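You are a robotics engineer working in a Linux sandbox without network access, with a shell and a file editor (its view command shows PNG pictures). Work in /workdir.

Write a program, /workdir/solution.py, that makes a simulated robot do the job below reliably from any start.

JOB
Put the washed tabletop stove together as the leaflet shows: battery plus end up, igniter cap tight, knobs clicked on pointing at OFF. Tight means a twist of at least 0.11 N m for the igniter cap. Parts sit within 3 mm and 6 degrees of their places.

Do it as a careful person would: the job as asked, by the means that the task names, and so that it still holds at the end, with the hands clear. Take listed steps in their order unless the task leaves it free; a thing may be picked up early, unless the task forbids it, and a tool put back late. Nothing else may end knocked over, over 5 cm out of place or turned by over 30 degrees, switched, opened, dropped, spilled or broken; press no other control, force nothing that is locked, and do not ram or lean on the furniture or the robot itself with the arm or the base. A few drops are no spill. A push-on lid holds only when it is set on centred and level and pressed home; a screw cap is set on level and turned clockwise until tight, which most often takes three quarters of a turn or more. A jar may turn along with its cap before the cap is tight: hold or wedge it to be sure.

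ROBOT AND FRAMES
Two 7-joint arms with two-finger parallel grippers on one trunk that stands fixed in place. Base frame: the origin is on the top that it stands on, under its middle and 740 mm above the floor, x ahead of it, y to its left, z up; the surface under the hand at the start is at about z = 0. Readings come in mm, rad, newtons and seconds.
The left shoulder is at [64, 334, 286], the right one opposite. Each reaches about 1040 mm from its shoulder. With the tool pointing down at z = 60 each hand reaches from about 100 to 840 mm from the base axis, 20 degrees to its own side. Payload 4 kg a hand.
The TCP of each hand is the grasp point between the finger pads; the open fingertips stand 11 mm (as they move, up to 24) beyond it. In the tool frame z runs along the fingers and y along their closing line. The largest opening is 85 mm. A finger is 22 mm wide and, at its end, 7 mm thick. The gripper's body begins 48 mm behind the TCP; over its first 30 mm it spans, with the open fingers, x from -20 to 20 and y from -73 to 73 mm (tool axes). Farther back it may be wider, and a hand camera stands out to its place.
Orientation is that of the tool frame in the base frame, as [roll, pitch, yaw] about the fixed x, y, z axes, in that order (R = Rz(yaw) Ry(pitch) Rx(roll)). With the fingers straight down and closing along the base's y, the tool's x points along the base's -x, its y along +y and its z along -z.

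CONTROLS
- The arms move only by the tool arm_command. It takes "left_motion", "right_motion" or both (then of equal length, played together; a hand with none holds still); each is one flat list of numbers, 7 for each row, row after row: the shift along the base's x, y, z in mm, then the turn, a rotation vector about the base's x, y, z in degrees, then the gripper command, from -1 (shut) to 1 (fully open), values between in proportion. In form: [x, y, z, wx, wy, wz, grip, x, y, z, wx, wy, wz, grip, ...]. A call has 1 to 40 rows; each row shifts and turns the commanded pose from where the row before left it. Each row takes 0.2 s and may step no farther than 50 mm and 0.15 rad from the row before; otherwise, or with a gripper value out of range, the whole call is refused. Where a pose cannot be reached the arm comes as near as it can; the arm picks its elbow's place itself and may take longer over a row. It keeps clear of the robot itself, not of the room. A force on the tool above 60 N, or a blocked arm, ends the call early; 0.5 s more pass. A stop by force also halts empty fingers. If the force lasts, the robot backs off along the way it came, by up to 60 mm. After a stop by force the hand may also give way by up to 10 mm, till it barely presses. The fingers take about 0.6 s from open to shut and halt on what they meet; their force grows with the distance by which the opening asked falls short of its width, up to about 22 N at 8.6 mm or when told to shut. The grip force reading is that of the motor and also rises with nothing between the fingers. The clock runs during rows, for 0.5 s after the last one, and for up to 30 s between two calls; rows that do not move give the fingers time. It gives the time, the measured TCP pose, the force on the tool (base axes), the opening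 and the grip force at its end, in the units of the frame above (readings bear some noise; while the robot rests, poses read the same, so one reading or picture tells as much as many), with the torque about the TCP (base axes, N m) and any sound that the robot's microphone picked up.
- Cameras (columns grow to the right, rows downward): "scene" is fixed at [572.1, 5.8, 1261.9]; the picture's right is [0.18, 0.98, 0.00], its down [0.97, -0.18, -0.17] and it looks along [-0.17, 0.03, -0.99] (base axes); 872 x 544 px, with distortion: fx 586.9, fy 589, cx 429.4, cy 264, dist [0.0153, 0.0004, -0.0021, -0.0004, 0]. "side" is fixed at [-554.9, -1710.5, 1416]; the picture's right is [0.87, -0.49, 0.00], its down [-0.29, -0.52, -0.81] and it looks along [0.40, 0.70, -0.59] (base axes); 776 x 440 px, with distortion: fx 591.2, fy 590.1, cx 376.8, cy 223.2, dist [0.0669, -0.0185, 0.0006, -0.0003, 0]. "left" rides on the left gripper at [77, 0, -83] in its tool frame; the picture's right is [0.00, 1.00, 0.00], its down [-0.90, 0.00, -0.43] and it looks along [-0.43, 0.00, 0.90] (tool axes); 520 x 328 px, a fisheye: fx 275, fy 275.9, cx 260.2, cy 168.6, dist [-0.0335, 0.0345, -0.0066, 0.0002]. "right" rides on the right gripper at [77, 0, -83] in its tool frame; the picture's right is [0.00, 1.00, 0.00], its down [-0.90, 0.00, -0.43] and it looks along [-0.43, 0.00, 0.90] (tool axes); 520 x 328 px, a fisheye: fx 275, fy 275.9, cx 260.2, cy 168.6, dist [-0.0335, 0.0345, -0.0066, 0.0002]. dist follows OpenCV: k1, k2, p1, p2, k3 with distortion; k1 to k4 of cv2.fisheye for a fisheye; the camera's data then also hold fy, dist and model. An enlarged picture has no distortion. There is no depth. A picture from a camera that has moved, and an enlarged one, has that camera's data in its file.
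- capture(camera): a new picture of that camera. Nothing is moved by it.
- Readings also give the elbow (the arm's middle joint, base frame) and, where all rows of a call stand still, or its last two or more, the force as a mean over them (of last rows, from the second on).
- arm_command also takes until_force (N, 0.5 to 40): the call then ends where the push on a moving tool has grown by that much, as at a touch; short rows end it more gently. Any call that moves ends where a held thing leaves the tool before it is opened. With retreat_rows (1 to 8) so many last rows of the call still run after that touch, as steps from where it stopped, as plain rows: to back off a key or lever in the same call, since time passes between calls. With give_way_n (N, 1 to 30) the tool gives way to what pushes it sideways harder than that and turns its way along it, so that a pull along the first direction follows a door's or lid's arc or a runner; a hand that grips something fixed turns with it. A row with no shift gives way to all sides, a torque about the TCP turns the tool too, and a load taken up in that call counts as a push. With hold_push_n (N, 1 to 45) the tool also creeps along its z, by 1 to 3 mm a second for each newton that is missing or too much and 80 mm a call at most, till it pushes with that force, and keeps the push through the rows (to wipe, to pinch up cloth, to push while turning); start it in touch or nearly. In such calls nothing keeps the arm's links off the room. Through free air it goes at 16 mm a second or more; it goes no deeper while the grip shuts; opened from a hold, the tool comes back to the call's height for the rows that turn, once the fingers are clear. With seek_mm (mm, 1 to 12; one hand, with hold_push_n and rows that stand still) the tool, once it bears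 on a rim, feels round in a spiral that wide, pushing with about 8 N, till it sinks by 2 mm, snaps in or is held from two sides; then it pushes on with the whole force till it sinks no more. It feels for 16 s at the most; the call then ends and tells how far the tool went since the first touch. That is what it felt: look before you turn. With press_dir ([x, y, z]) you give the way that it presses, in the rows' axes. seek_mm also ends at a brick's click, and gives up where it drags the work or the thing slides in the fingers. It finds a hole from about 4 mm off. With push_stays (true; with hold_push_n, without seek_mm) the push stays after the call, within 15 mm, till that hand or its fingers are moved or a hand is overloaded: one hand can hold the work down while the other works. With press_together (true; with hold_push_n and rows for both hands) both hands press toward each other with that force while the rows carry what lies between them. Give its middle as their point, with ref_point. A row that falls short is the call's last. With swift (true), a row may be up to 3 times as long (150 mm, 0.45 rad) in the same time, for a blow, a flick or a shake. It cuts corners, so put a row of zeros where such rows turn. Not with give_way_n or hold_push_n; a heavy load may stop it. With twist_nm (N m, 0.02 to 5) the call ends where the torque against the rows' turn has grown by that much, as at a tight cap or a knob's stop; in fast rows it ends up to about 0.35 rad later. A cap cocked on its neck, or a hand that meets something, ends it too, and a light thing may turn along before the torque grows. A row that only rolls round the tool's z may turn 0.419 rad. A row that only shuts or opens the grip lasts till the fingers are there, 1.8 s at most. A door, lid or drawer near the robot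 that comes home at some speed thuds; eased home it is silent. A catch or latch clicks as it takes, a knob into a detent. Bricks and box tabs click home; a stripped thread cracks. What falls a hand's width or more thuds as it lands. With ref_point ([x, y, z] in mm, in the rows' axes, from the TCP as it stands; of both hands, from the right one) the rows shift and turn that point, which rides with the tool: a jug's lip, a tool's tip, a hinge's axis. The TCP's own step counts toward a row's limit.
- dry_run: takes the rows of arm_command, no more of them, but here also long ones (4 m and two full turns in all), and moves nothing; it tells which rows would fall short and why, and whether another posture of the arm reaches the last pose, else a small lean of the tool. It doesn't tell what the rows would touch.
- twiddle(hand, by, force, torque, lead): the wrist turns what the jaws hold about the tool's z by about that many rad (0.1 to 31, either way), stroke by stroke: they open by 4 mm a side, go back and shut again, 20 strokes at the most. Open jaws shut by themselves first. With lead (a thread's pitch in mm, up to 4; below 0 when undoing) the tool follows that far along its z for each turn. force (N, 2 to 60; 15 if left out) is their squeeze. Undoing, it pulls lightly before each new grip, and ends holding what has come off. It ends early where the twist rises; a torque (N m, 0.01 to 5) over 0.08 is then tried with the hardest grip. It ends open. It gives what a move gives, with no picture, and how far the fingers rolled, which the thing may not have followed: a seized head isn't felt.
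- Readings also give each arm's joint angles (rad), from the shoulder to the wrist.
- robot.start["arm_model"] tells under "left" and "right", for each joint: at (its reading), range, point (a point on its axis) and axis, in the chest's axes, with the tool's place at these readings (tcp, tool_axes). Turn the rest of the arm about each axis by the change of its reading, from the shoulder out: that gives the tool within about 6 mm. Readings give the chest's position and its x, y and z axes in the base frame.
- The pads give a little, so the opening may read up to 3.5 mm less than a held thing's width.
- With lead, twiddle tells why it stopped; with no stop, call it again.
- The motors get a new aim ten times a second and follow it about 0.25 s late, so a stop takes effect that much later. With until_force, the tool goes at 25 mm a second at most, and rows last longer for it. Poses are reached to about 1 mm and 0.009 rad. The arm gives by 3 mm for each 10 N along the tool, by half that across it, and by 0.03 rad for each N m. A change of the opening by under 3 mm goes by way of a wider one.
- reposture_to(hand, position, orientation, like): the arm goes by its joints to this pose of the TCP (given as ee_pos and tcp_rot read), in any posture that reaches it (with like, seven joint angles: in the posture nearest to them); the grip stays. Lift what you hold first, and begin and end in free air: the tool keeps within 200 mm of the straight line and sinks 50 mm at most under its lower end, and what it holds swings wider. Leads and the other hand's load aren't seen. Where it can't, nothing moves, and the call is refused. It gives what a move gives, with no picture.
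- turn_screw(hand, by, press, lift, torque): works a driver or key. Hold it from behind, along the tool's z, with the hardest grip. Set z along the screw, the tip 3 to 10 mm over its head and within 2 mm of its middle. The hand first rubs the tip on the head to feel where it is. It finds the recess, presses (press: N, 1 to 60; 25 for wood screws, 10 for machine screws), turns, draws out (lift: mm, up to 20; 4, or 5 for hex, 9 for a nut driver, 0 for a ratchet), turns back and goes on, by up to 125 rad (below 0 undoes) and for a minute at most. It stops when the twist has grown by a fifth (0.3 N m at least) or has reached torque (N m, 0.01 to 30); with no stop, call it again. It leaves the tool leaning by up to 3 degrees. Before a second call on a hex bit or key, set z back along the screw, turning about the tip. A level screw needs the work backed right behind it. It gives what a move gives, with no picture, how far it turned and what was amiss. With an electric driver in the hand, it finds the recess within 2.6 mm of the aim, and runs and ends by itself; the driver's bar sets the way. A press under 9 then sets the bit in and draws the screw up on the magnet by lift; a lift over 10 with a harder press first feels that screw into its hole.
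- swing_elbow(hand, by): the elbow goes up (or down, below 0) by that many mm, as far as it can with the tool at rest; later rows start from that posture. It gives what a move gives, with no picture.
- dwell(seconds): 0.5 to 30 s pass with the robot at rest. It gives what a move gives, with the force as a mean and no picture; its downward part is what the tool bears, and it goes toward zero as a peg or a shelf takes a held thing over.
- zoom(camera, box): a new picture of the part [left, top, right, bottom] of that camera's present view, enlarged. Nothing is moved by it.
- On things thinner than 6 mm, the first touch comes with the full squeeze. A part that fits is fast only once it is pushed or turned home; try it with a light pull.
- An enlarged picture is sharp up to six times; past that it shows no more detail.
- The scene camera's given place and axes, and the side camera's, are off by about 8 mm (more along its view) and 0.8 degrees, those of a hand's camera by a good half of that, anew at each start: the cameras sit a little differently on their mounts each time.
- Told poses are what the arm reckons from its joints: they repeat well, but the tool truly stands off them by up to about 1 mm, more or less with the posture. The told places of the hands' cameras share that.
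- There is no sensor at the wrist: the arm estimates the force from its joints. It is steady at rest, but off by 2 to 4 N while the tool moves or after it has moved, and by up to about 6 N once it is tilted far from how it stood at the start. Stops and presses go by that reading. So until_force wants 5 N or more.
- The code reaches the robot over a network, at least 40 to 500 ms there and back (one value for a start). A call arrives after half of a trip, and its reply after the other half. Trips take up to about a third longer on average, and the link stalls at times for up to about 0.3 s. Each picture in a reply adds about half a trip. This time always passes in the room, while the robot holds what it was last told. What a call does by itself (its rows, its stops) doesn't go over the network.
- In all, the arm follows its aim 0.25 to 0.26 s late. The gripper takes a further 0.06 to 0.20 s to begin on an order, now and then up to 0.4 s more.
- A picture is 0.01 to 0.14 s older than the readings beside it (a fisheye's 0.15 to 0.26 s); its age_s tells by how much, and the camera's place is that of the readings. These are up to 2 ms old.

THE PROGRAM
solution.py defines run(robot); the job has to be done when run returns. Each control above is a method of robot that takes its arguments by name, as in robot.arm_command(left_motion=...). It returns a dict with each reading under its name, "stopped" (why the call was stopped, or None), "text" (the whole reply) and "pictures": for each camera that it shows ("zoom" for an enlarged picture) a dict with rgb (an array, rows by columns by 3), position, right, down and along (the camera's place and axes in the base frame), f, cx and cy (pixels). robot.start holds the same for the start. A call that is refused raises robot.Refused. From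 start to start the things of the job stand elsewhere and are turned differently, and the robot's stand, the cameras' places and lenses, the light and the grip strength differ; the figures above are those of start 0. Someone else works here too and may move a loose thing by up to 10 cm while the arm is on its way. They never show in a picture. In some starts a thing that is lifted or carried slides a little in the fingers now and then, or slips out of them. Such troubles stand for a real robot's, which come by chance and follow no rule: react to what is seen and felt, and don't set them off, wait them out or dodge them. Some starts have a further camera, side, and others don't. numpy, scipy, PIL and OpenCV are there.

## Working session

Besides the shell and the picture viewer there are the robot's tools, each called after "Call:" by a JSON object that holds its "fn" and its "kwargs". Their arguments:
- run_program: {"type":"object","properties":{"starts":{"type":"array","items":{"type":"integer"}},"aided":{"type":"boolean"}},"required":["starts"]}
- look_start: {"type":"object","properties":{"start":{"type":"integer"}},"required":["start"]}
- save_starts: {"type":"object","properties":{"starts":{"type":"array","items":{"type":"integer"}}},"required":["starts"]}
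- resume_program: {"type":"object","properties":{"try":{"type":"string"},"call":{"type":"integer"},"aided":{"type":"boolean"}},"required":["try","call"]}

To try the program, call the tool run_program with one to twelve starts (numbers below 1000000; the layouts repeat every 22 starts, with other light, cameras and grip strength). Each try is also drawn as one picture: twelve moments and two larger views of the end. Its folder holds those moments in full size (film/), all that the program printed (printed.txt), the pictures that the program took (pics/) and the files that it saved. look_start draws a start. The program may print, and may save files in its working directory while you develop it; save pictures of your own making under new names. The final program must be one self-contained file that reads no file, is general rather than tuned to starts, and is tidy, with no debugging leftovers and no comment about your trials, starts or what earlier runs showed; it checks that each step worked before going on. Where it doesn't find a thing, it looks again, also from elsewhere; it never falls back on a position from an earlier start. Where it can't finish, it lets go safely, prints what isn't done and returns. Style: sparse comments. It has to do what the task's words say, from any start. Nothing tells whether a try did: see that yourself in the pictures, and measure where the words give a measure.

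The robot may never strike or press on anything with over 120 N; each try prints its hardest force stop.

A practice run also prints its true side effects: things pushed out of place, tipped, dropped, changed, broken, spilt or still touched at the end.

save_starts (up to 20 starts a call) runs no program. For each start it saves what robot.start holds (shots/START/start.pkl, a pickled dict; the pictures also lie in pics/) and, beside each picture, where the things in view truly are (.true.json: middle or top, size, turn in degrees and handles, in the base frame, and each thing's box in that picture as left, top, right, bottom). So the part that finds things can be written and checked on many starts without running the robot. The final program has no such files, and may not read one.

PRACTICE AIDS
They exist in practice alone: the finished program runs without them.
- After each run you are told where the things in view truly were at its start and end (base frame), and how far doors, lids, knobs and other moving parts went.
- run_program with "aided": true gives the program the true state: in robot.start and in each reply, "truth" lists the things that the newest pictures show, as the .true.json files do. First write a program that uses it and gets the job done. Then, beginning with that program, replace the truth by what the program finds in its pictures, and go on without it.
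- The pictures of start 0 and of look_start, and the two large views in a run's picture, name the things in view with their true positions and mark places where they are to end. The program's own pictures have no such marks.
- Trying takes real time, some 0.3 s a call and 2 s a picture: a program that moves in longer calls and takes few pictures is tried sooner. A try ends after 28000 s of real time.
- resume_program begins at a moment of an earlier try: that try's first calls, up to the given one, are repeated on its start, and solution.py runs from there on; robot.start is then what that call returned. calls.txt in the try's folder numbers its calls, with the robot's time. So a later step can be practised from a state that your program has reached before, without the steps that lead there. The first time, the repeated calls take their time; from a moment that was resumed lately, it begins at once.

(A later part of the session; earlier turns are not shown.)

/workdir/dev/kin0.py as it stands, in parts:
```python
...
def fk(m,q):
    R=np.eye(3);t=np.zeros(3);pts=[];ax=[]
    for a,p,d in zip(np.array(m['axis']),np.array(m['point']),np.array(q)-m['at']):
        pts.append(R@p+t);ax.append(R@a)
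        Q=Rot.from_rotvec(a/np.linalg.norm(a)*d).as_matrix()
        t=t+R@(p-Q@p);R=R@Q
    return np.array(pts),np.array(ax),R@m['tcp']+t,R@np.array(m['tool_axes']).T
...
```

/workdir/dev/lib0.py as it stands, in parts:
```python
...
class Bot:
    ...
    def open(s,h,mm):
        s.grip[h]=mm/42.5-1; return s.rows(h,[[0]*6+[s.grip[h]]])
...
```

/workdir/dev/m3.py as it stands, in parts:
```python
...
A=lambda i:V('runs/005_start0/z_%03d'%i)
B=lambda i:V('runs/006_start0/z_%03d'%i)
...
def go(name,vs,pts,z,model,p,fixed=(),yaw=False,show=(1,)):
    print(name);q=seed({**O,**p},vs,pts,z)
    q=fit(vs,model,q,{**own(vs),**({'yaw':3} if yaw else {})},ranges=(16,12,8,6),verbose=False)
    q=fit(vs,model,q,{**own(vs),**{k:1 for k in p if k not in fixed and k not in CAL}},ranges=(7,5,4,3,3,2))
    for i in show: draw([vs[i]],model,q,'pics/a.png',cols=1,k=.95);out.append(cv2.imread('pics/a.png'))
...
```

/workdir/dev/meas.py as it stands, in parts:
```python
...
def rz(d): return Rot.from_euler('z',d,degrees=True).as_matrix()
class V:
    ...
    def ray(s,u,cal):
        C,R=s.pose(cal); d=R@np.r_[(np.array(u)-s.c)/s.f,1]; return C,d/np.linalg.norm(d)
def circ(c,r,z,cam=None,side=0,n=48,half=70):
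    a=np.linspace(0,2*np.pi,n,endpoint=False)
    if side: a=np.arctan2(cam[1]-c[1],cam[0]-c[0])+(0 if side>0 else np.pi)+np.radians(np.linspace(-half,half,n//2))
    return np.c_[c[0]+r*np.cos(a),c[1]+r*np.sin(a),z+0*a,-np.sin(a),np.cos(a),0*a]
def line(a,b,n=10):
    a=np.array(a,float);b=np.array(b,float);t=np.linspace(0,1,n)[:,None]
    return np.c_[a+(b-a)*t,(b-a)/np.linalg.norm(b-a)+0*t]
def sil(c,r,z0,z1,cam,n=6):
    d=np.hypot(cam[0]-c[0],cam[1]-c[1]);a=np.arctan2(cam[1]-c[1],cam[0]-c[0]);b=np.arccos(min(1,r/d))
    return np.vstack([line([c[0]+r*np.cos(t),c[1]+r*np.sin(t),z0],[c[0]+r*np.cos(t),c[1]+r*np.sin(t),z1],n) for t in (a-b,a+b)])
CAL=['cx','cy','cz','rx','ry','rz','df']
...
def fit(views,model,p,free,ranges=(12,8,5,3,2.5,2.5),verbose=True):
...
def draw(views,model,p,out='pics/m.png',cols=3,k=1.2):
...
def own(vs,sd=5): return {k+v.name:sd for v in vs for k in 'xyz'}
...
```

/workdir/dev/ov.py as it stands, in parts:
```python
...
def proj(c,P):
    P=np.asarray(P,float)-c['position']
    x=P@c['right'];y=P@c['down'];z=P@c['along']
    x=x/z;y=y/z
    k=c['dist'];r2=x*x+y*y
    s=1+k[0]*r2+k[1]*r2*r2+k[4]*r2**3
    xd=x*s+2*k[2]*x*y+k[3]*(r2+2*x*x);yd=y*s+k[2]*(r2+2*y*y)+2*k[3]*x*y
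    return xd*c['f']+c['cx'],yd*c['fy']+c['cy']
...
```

View /workdir/pics/m.png

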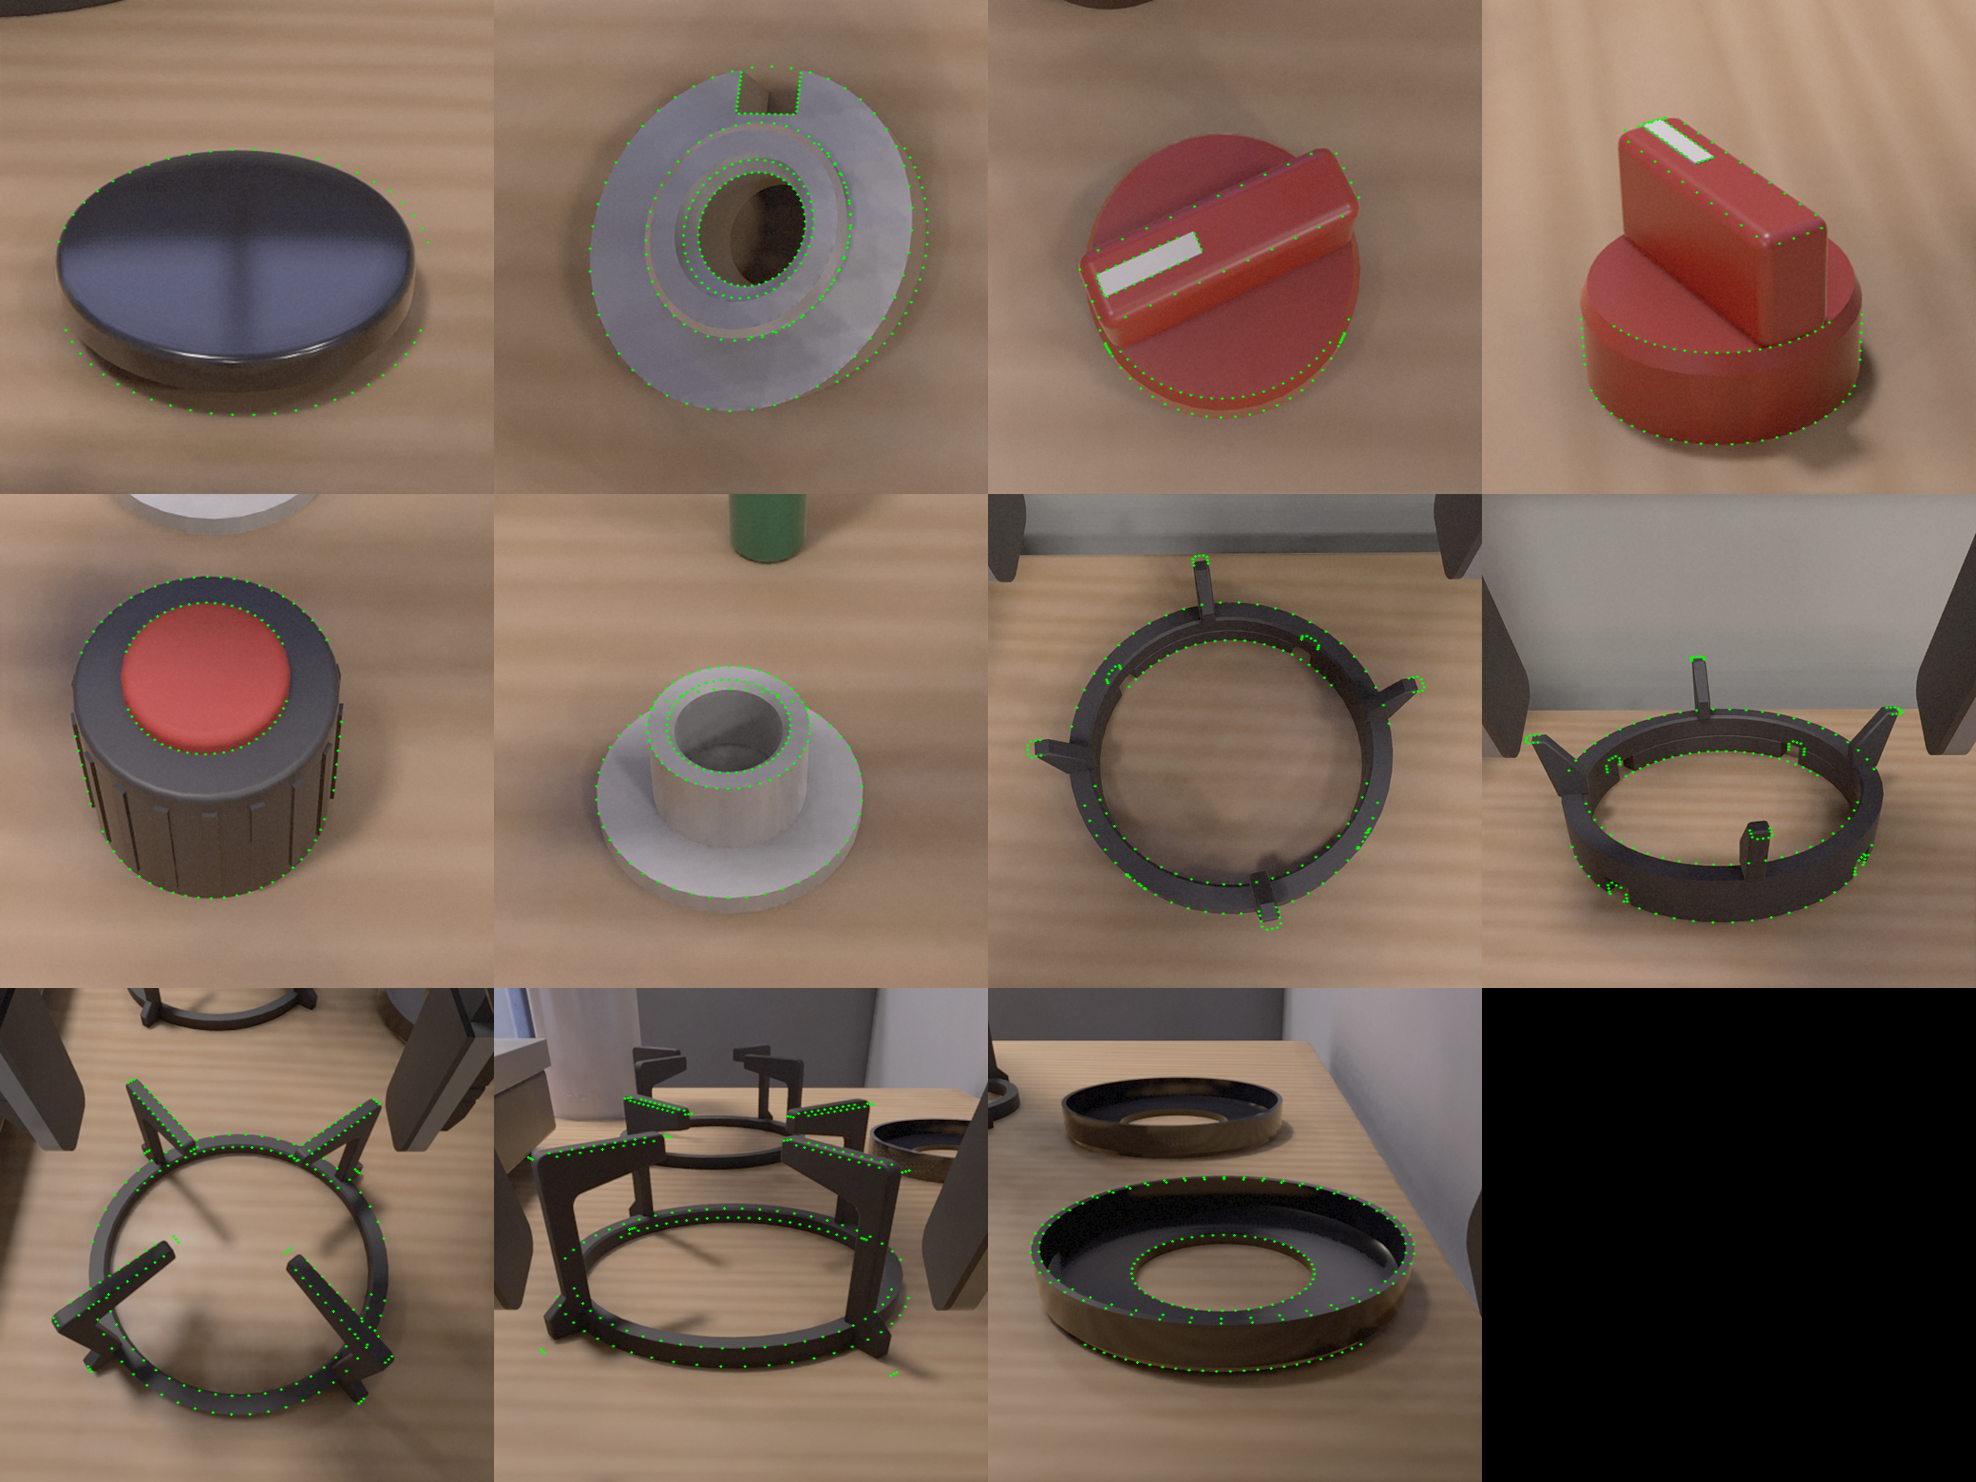

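```bash
cd /workdir; cat > dev/m4.py <<'E'
from meas import *
exec(open('dev/m3.py').read().split("ring=lambda")[0])
p1=pickle.load(open('dev/p1.pkl','rb'));calp={k:p1[k] for k in CAL[:6]};cal=np.array(list(calp.values()))
model=lambda p,cam:np.vstack([circ(c,6.1,92),sil(c,8.05,76,88,cam),circ(c,8.05,74,cam,1),circ(c,28.95,74)])
Rm=Rot.from_euler('zyx',[90,-25.45,0],degrees=True).as_matrix()
for mode in ('told','tcp','tcp+camR'):
    vs=[B(i) for i in (6,7,8,9,10,11,12,13,14,15,16,17)]
    o=[]
    for v in vs:
        if mode=='tcp': v.C=v.d['tcp']+v.Rt@[77,0,-84.2]; v.R=v.Rt@Rm
        if mode=='tcp+camR': v.Rt=v.R@Rm.T; v.C=v.d['tcp']+v.Rt@[77,0,-84.2]
        q=fit([v],model,dict(p1,z=0),dict(x=3,y=3,z=3),ranges=(6,4,3,2),verbose=False);o.append([q[k] for k in 'xyz'])
    o=np.array(o);M=np.vstack([np.c_[np.eye(3),v.Rt[:,:2]] for v in vs]);r=o.ravel()-M@np.linalg.lstsq(M,o.ravel())[0]
    print(mode,r.reshape(-1,3).std(0));print(r.reshape(-1,3).T)
def rot4(E,a0=0): return np.vstack([np.c_[E[:,:3]@rz(a+a0).T,E[:,3:]@rz(a+a0).T] for a in (0,90,180,270)])
def sup(p,cam):
    E=[circ(c,p['R'],p['h'],cam,-1,half=85),circ(c,p['R'],p['h0'],cam,1),circ(c,p['r'],p['h'],cam,1),circ(c,p['r'],p['h0'],cam,-1,half=55)]
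    for a in (45,135,225,315):
        cm=rz(-a)@cam;w=p['w']*np.sign(cm[1]);wo=w*np.sign(cm[0]-70)
        e=np.vstack([line([34,-w,p['H']],[66,-w,p['H']]),line([34,w,p['u0']],[56,w,p['u1']]),line([p['e'],-wo,18],[p['e'],-wo,55]),line([p['ei'],wo,14],[p['ei'],wo,42]),line([p['i'],w*np.sign(cm[0]-30),55],[p['i'],w*np.sign(cm[0]-30),58],3)]+([line([p['t'],-1.5,p['tz']],[p['t'],1.5,p['tz']],3),line([p['t'],-wo,2],[p['t'],-wo,7],3),line([p['i'],-1.5,p['H']],[p['i'],1.5,p['H']],3)] if cm[0]>0 else []))
        E.append(np.c_[e[:,:3]@rz(a).T,e[:,3:]@rz(a).T])
    return np.vstack(E)
vs=[B(20),B(21),B(22),B(23)]
v=vs[3];k=520/480
for u in [(164,146),(164,166),(40,165),(50,325),(52,338),(78,205),(85,305),(55,300)]:
    C,d=v.ray((519-u[0]*k,519-u[1]*k),cal);n=rz(-51)@[0,1,0];P=C+d*(((np.array([429,460,0])-C)@n+2.7)/(d@n));print(u,rz(51)@(P-[429,460,0]))
p=dict(calp,x=429,y=460,z=0,yaw=84,R=71,r=64,h=8,h0=0,e=71,ei=63,i=30,w=2.7,t=82,tz=0,H=59.5,u0=53,u1=47)
p=fit(vs,sup,p,dict(x=2,y=2,z=1,yaw=1,h=2,h0=2),ranges=(8,6,4))
p=fit(vs,sup,p,dict(x=2,y=2,yaw=1,**{k:1 for k in 'R r h h0 e ei i w t tz H u0 u1'.split()},**own(vs,.3)),ranges=(6,5,4,3,2))
draw([vs[1],vs[3]],sup,p,'pics/b.png',cols=2,k=.95)
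go('cap',[A(22),A(23)],[(228,232),(229,240)],12,lambda p,cam:np.vstack([circ(c,p['r'],p['h'],cam,-1,half=85),circ(c,p['R'],p['z0'],cam,1),sil(c,26,5,10,cam)]),dict(R=26,r=25.5,h=11.5,z0=4,z=-3),['R','h'])
cv2.imwrite('pics/m.png',np.hstack([cv2.imread('pics/b.png'),out[0]]))
# arm solver
from kin0 import fk
m=pickle.load(open('shots/0/start.pkl','rb'))['arm_model']['right']
for W in ([1]*7,[1,1,1,1,1,1,.5]):
    q=np.array([-0.017,0.34,-0.019,2.115,0.012,0.684,-0.012]);Wi=np.diag(1/np.array(W,float))
    for i in range(160):
        P,a,t,R=fk(m,q);J=np.r_[np.cross(a,t-P).T/1000,a.T];q=q+Wi@J.T@np.linalg.solve(J@Wi@J.T,[0,0,0,0,0,np.radians(1)])
        if i in(79,159):print(W,q)
E
python3 dev/m4.py
```

```text
told [0.38 0.39 0.98]
[[-0.11  0.28 -0.54 -0.01 -0.38  1.02  0.24 -0.07 -0.15 -0.09 -0.09 -0.1 ]
 [ 0.06  0.    0.1  -0.17 -0.18  0.93 -0.01 -0.92  0.09 -0.11  0.12  0.1 ]
 [ 0.09 -1.21  0.18  0.99  0.45  2.12  0.38 -1.8   0.14 -0.95 -0.17 -0.21]]
tcp [0.39 0.36 0.97]
[[-0.31  0.09 -0.52  0.08 -0.14  1.15  0.05 -0.35 -0.05 -0.03  0.02  0.01]
 [ 0.19  0.14  0.15 -0.06 -0.25  0.8   0.   -0.87 -0.01 -0.15  0.04  0.03]
 [-0.06 -1.38  0.26  0.96  0.47  2.06  0.38 -1.73  0.18 -0.82 -0.16 -0.17]]
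tcp+camR [0.36 0.37 0.95]
[[-0.3   0.11 -0.5   0.08 -0.12  1.03  0.04 -0.35 -0.05 -0.    0.04  0.03]
 [ 0.14  0.09  0.11 -0.12 -0.19  0.82 -0.02 -0.92  0.04 -0.11  0.09  0.07]
 [-0.06 -1.39  0.29  1.    0.5   1.91  0.43 -1.71  0.17 -0.84 -0.14 -0.16]]
(164, 146) [32.78  2.7  61.51]
(164, 166) [33.39  2.7  55.2 ]
(40, 165) [77.18  2.7  61.81]
(50, 325) [86.09  2.7  10.12]
(52, 338) [86.54  2.7   4.92]
(78, 205) [67.53  2.7  48.27]
(85, 305) [71.83  2.7  13.46]
(55, 300) [82.24  2.7  18.71]
x=428.39(0.04) y=460.24(0.04) z=0.73(0.06) yaw=83.95(0.04) h=8.87(0.12) h0=0.78(0.12)
  rms [0.3  0.34 0.31 0.44] inl [0.6  0.58 0.58 0.39]
x=428.36(0.17) y=459.97(0.15) yaw=83.92(0.03) R=71.74(0.10) r=63.82(0.10) h=8.00(0.24) h0=1.45(0.25) e=71.78(0.18) ei=63.28(0.12) i=30.89(0.07) w=2.83(0.04) t=83.38(0.14) tz=0.83(0.39) H=59.60(0.20) u0=52.41(0.23) u1=48.67(0.25)
  rms [0.22 0.27 0.22 0.38] inl [0.91 0.87 0.93 0.54]
cap
r=25.99(0.12) z0=4.34(0.20) z=-3.08(0.96)
  rms [0.2  0.31] inl [0.82 0.79]
[1, 1, 1, 1, 1, 1, 1] [-0.302  0.371 -0.379  2.104  0.206  0.699  1.183]
[1, 1, 1, 1, 1, 1, 1] [-0.577  0.457 -0.759  2.091  0.45   0.762  2.325]
[1, 1, 1, 1, 1, 1, 0.5] [-0.172  0.352 -0.211  2.109  0.11   0.689  1.283]
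[1, 1, 1, 1, 1, 1, 0.5] [-0.324  0.377 -0.408  2.1    0.223  0.707  2.561]
```

View /workdir/pics/m.png

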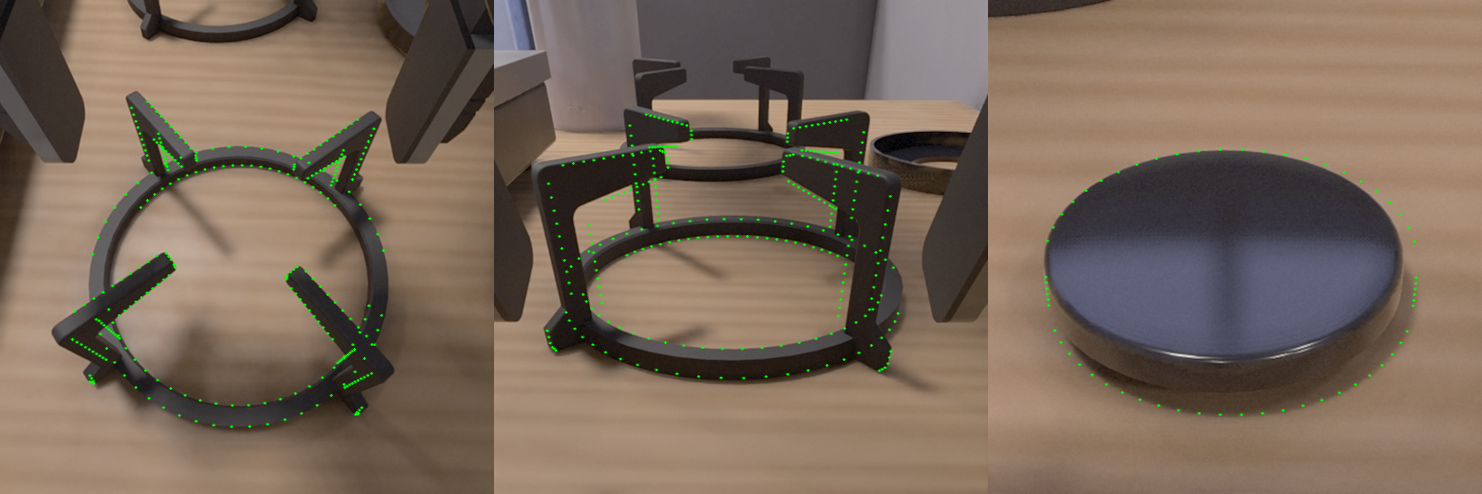

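```bash
cd /workdir; python3 - <<'E'
import cv2,numpy as np,pickle,sys
def g(f): return ((cv2.imread(f)[::-1,::-1]/255.)**.5*255).astype('u1')
a=g('runs/006_start0/z_016_fing.png')[80:290,340:520]; b=g('runs/006_start0/z_017_fing.png')[100:310,290:470]; c=g('runs/006_start0/z_021_sup.png')[0:210,340:520]
top=np.hstack([cv2.resize(x,None,fx=3,fy=3,interpolation=cv2.INTER_CUBIC) for x in (a,b,c)])
exec(open('dev/ov.py').read().split('ims=[]')[0])
o=[]
for s,cam,ax in ((7,'side','y'),(12,'side','y'),(9,'scene','z')):
    c=pickle.load(open(f'shots/{s}/start.pkl','rb'))['pictures'][cam]
    U,Vv=np.meshgrid(np.arange(-135,135,.5),np.arange(200,0,-.5))
    P=np.stack([U,0*U,Vv],-1) if ax=='y' else np.stack([U,Vv-100,0*U+110],-1)
    u,v=proj(c,P);im=cv2.remap(c['rgb'],u.astype('f4'),v.astype('f4'),cv2.INTER_CUBIC)[...,::-1]
    im=((im/255.)**.6*255).astype('u1');im[::100,::4]=255;im[::4,70::100]=255;o.append(im)
cv2.imwrite('pics/m.png',np.vstack([top,np.hstack(o)]))
def ray(c,u,v):
    x=(u-c['cx'])/c['f'];y=(v-c['cy'])/c['fy'];s=1+c['dist'][0]*(x*x+y*y)
    d=c['along']+(x*c['right']+y*c['down'])/s;return d/np.linalg.norm(d)
c=pickle.load(open('shots/0/start.pkl','rb'))['pictures']['scene']
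on=lambda u,v,z=0:c['position']+ray(c,u,v)*(z-c['position'][2])/ray(c,u,v)[2]
print('table',on(692,29),on(789,377),on(211,485),on(173,140))
bl,br=on(585,307),on(394,355);print(bl,br,np.linalg.norm(bl-br))
for z in (220,250,280,310): print(z,on(648,379,z),on(403,442,z),np.linalg.norm(on(648,379,z)-on(403,442,z)))
E
```

```text
table [-74.59925618 744.47307087   0.        ] [730.94333786 744.18582927   0.        ] [ 728.95383231 -475.9721632     0.        ] [ -21.43985151 -473.81751623    0.        ]
[511.90438752 357.06035697   0.        ] [538.77728631 -64.60698174   0.        ] 422.52277715958854
220 [663.75227418 375.3539514  220.        ] [691.64403196 -61.84726679 220.        ] 438.0900082646208
250 [661.11327982 364.71318114 250.        ] [688.20193487 -59.89946181 250.        ] 425.4758415999327
280 [658.47428546 354.07241087 280.        ] [684.75983778 -57.95165684 280.        ] 412.86167493524454
310 [655.83529109 343.4316406  310.        ] [681.31774069 -56.00385186 310.        ] 400.2475082705563
```

View /workdir/pics/m.png

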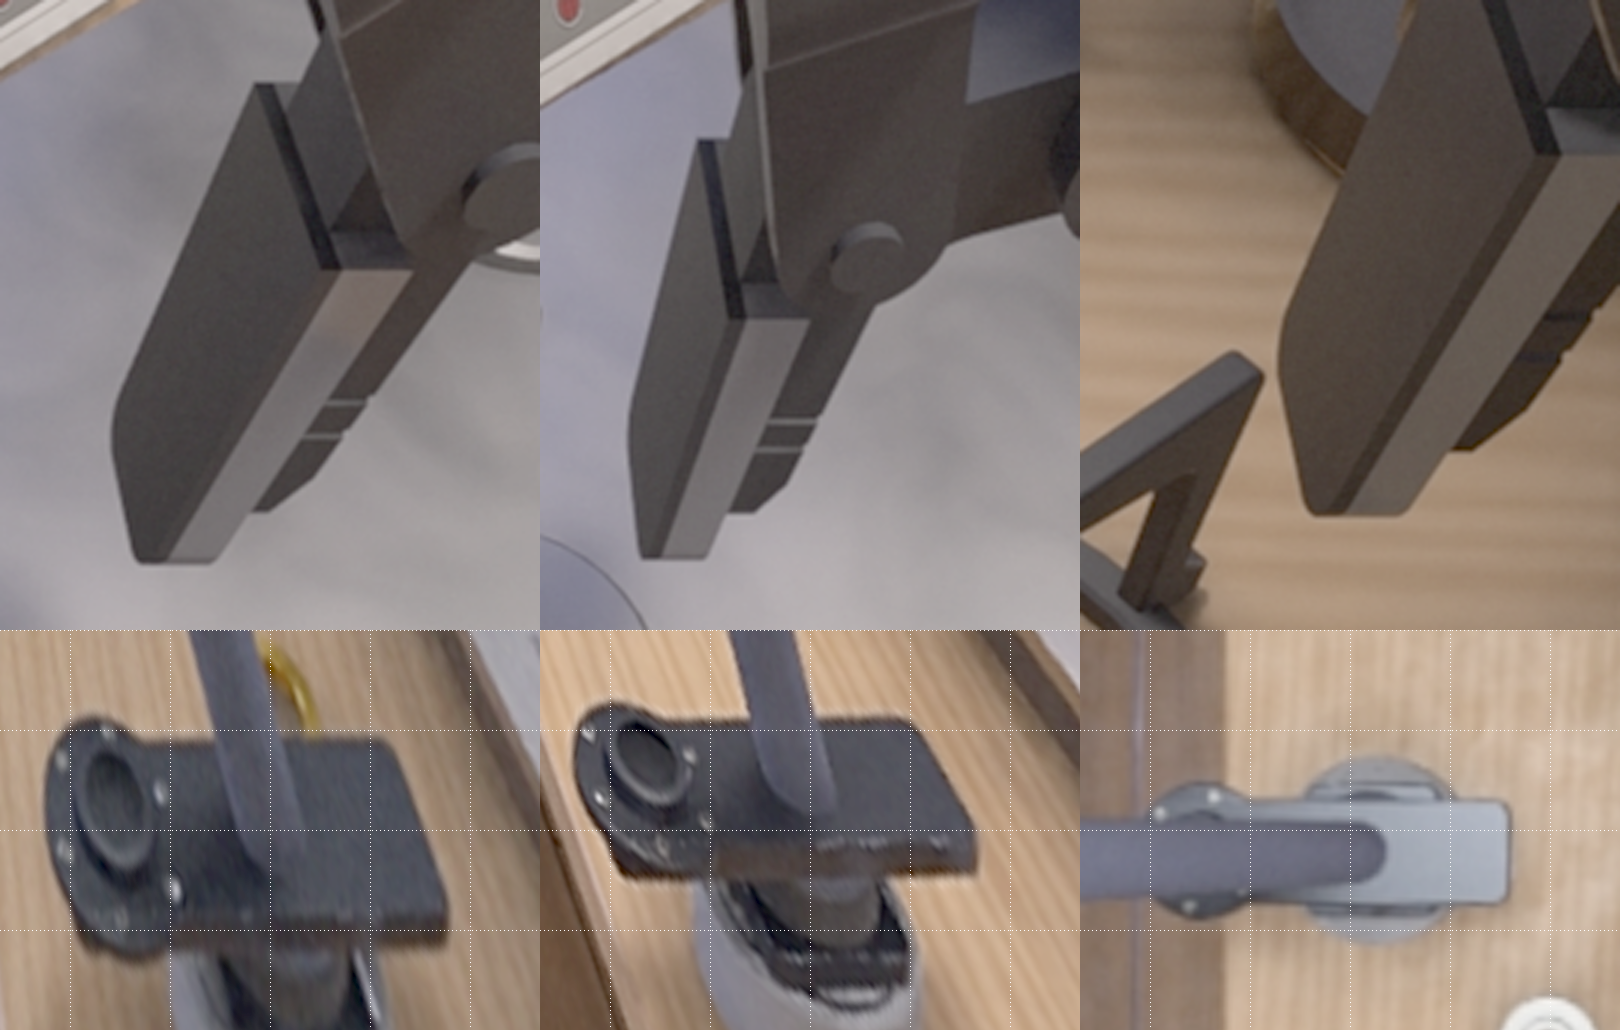

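```bash
cd /workdir; ls; ls dev runs; cat dev/lib0.py
```

```text
dev
pics
runs
shots
solution.py
start0
dev:
e1.py
e2.py
kin0.py
lib0.py
m1.py
m2.py
m3.py
m4.py
meas.py
mont.py
ov.py
p1.pkl
tr.py

runs:
002_start1
004_start0
005_start0
006_start0
import numpy as np, pickle, cv2, json
from scipy.spatial.transform import Rotation as Rot
R0=np.diag([-1.,1,-1])
def rz(deg): return Rot.from_euler('z',deg,degrees=True).as_matrix()
def ry(deg): return Rot.from_euler('y',deg,degrees=True).as_matrix()
def down(psi,tilt=0): return rz(psi)@ry(-tilt)@R0
class Bot:
    def __init__(s,robot):
        s.robot=robot; s.last=robot.start; s.grip={'left':1,'right':1}; s.n=0; s.log=[]
        if 'left_ee_pos' not in s.last: s.last=robot.dwell(seconds=0.5)
        s.cam={}
        for h in ('left','right'):
            c=robot.start.get('pictures',{}).get(h) or robot.capture(camera=h)['pictures'][h]
            p,R=s.pose(h)
            s.grip[h]=1 if s.last[h+'_opening']>84 else (-1 if s.last[h+'_grip_force']>10 else s.last[h+'_opening']/42.5-1)
            s.cam[h]=dict(c,t=R.T@(c['position']-p),R=R.T@np.array([c['right'],c['down'],c['along']]).T)
    def pose(s,h): return np.array(s.last[h+'_ee_pos']),Rot.from_euler('xyz',s.last[h+'_tcp_rot']).as_matrix()
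    def show(s,h,tag=''):
        r=s.last
        print(tag,r['time_s'],r[h+'_ee_pos'],r[h+'_tcp_rot'],'F',r[h+'_contact_force'],'T',r[h+'_wrist_torque'],'op',r[h+'_opening'],r[h+'_grip_force'],'q',r[h+'_joint angles'],r['stopped'],{k:v for k,v in r.items() if not k.startswith(('left','right','chest','time_s','text','truth','pictures','stopped'))})
    def rows(s,h,rows,**kw):
        s.last=s.robot.arm_command(**{h+'_motion':[float(x) for r in rows for x in r]},**kw); return s.last
    def move(s,h,p,R=None,step=45,**kw):
        p0,Rc=s.pose(h); d=np.array(p,float)-p0
        w=np.zeros(3) if R is None else Rot.from_matrix(R@Rc.T).as_rotvec(degrees=True)
        n=int(max(1,np.ceil(np.linalg.norm(d)/step),np.ceil(np.linalg.norm(w)/8.4)))
        r=s.rows(h,[[*(d/n),*(w/n),s.grip[h]]]*n,**kw)
        return r
    def open(s,h,mm):
        s.grip[h]=mm/42.5-1; return s.rows(h,[[0]*6+[s.grip[h]]])
    def px(s,h,P):
        c=s.cam[h];p,R=s.pose(h)
        q=((np.atleast_2d(P)-p)@R-c['t'])@c['R']
        r=np.hypot(q[:,0],q[:,1])+1e-9;th=np.arctan2(r,q[:,2]);k=c['dist']
        td=th*(1+k[0]*th**2+k[1]*th**4+k[2]*th**6+k[3]*th**8)
        return np.c_[c['f']*td*q[:,0]/r+c['cx'],c['fy']*td*q[:,1]/r+c['cy']],np.linalg.norm(q,axis=1)
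    def zoom(s,h,P,rad,name):
        (u,),(d,)=s.px(h,P); e=rad/d*s.cam[h]['f']
        box=[int(max(0,u[0]-e)),int(max(0,u[1]-e)),int(min(520,u[0]+e)),int(min(328,u[1]+e))]
        try: r=s.robot.zoom(camera=h,box=box)
        except s.robot.Refused as x: print('refused',box,x); return
        return s.keep(h,r['pictures']['zoom'],name,r)
    def cap(s,h,name):
        r=s.robot.capture(camera=h); return s.keep(h,r['pictures'][h],name,r)
    def keep(s,h,c,name,r):
        c=dict(c)
        if h in s.cam: c['tcp'],c['Rt']=s.pose(h); c['opening']=s.last[h+'_opening']
        c['hand']=h; c['truth']=r.get('truth')
        cv2.imwrite(f'z_{s.n:03d}_{name}.png',c['rgb'][...,::-1]); 
        pickle.dump({k:v for k,v in c.items() if k!='rgb'},open(f'z_{s.n:03d}_{name}.pkl','wb')); s.n+=1
        return c
SH={'left':np.array([60,330,285.8]),'right':np.array([60,-330,285.8])}
SG={'left':np.array([-1,1,1,1,1,1,1]),'right':np.array([1,1,-1,1,-1,1,-1])}
L1,L2,L3=420.8,314.3,309.5
def tool(head,lean=0): return rz(head)@ry(-lean)@np.diag([1.,-1,-1])
def wrap(a): return (a+np.pi)%(2*np.pi)-np.pi
def ik(h,p,R):
    w=np.asarray(p)-L3*R[:,2]-SH[h]; d=np.linalg.norm(w)
    c4=np.arccos(np.clip((d*d-L1*L1-L2*L2)/(2*L1*L2),-1,1)); c1=np.arctan2(w[1],w[0])
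    c2=np.arctan2(np.hypot(w[0],w[1]),w[2])-np.arctan2(L2*np.sin(c4),L1+L2*np.cos(c4))
    M=(rz(np.degrees(c1))@ry(np.degrees(c2+c4))).T@R@rz(180)
    c5=np.arctan(M[1,2]/(M[0,2]+1e-12)); M=rz(-np.degrees(c5))@M
    c6=np.arctan2(M[0,2],M[2,2]); c7=np.arctan2(M[1,0],M[1,1])
    return np.array([c1,c2,0,c4,c5,c6,c7])*SG[h]
def repo(b,h,p,R):
    q=ik(h,p,R)
    try:
        b.last=b.robot.reposture_to(hand=h,position=[float(x) for x in p],orientation=Rot.from_matrix(R).as_euler('xyz').tolist(),like=q.tolist())
        b.show(h,'repo %s'%q.round(2)); return True
    except b.robot.Refused as e: print('REFUSED',h,p,q.round(2),e); return False
def az(h,p): return np.degrees(np.arctan2(p[1]-SH[h][1],p[0]-SH[h][0]))
```

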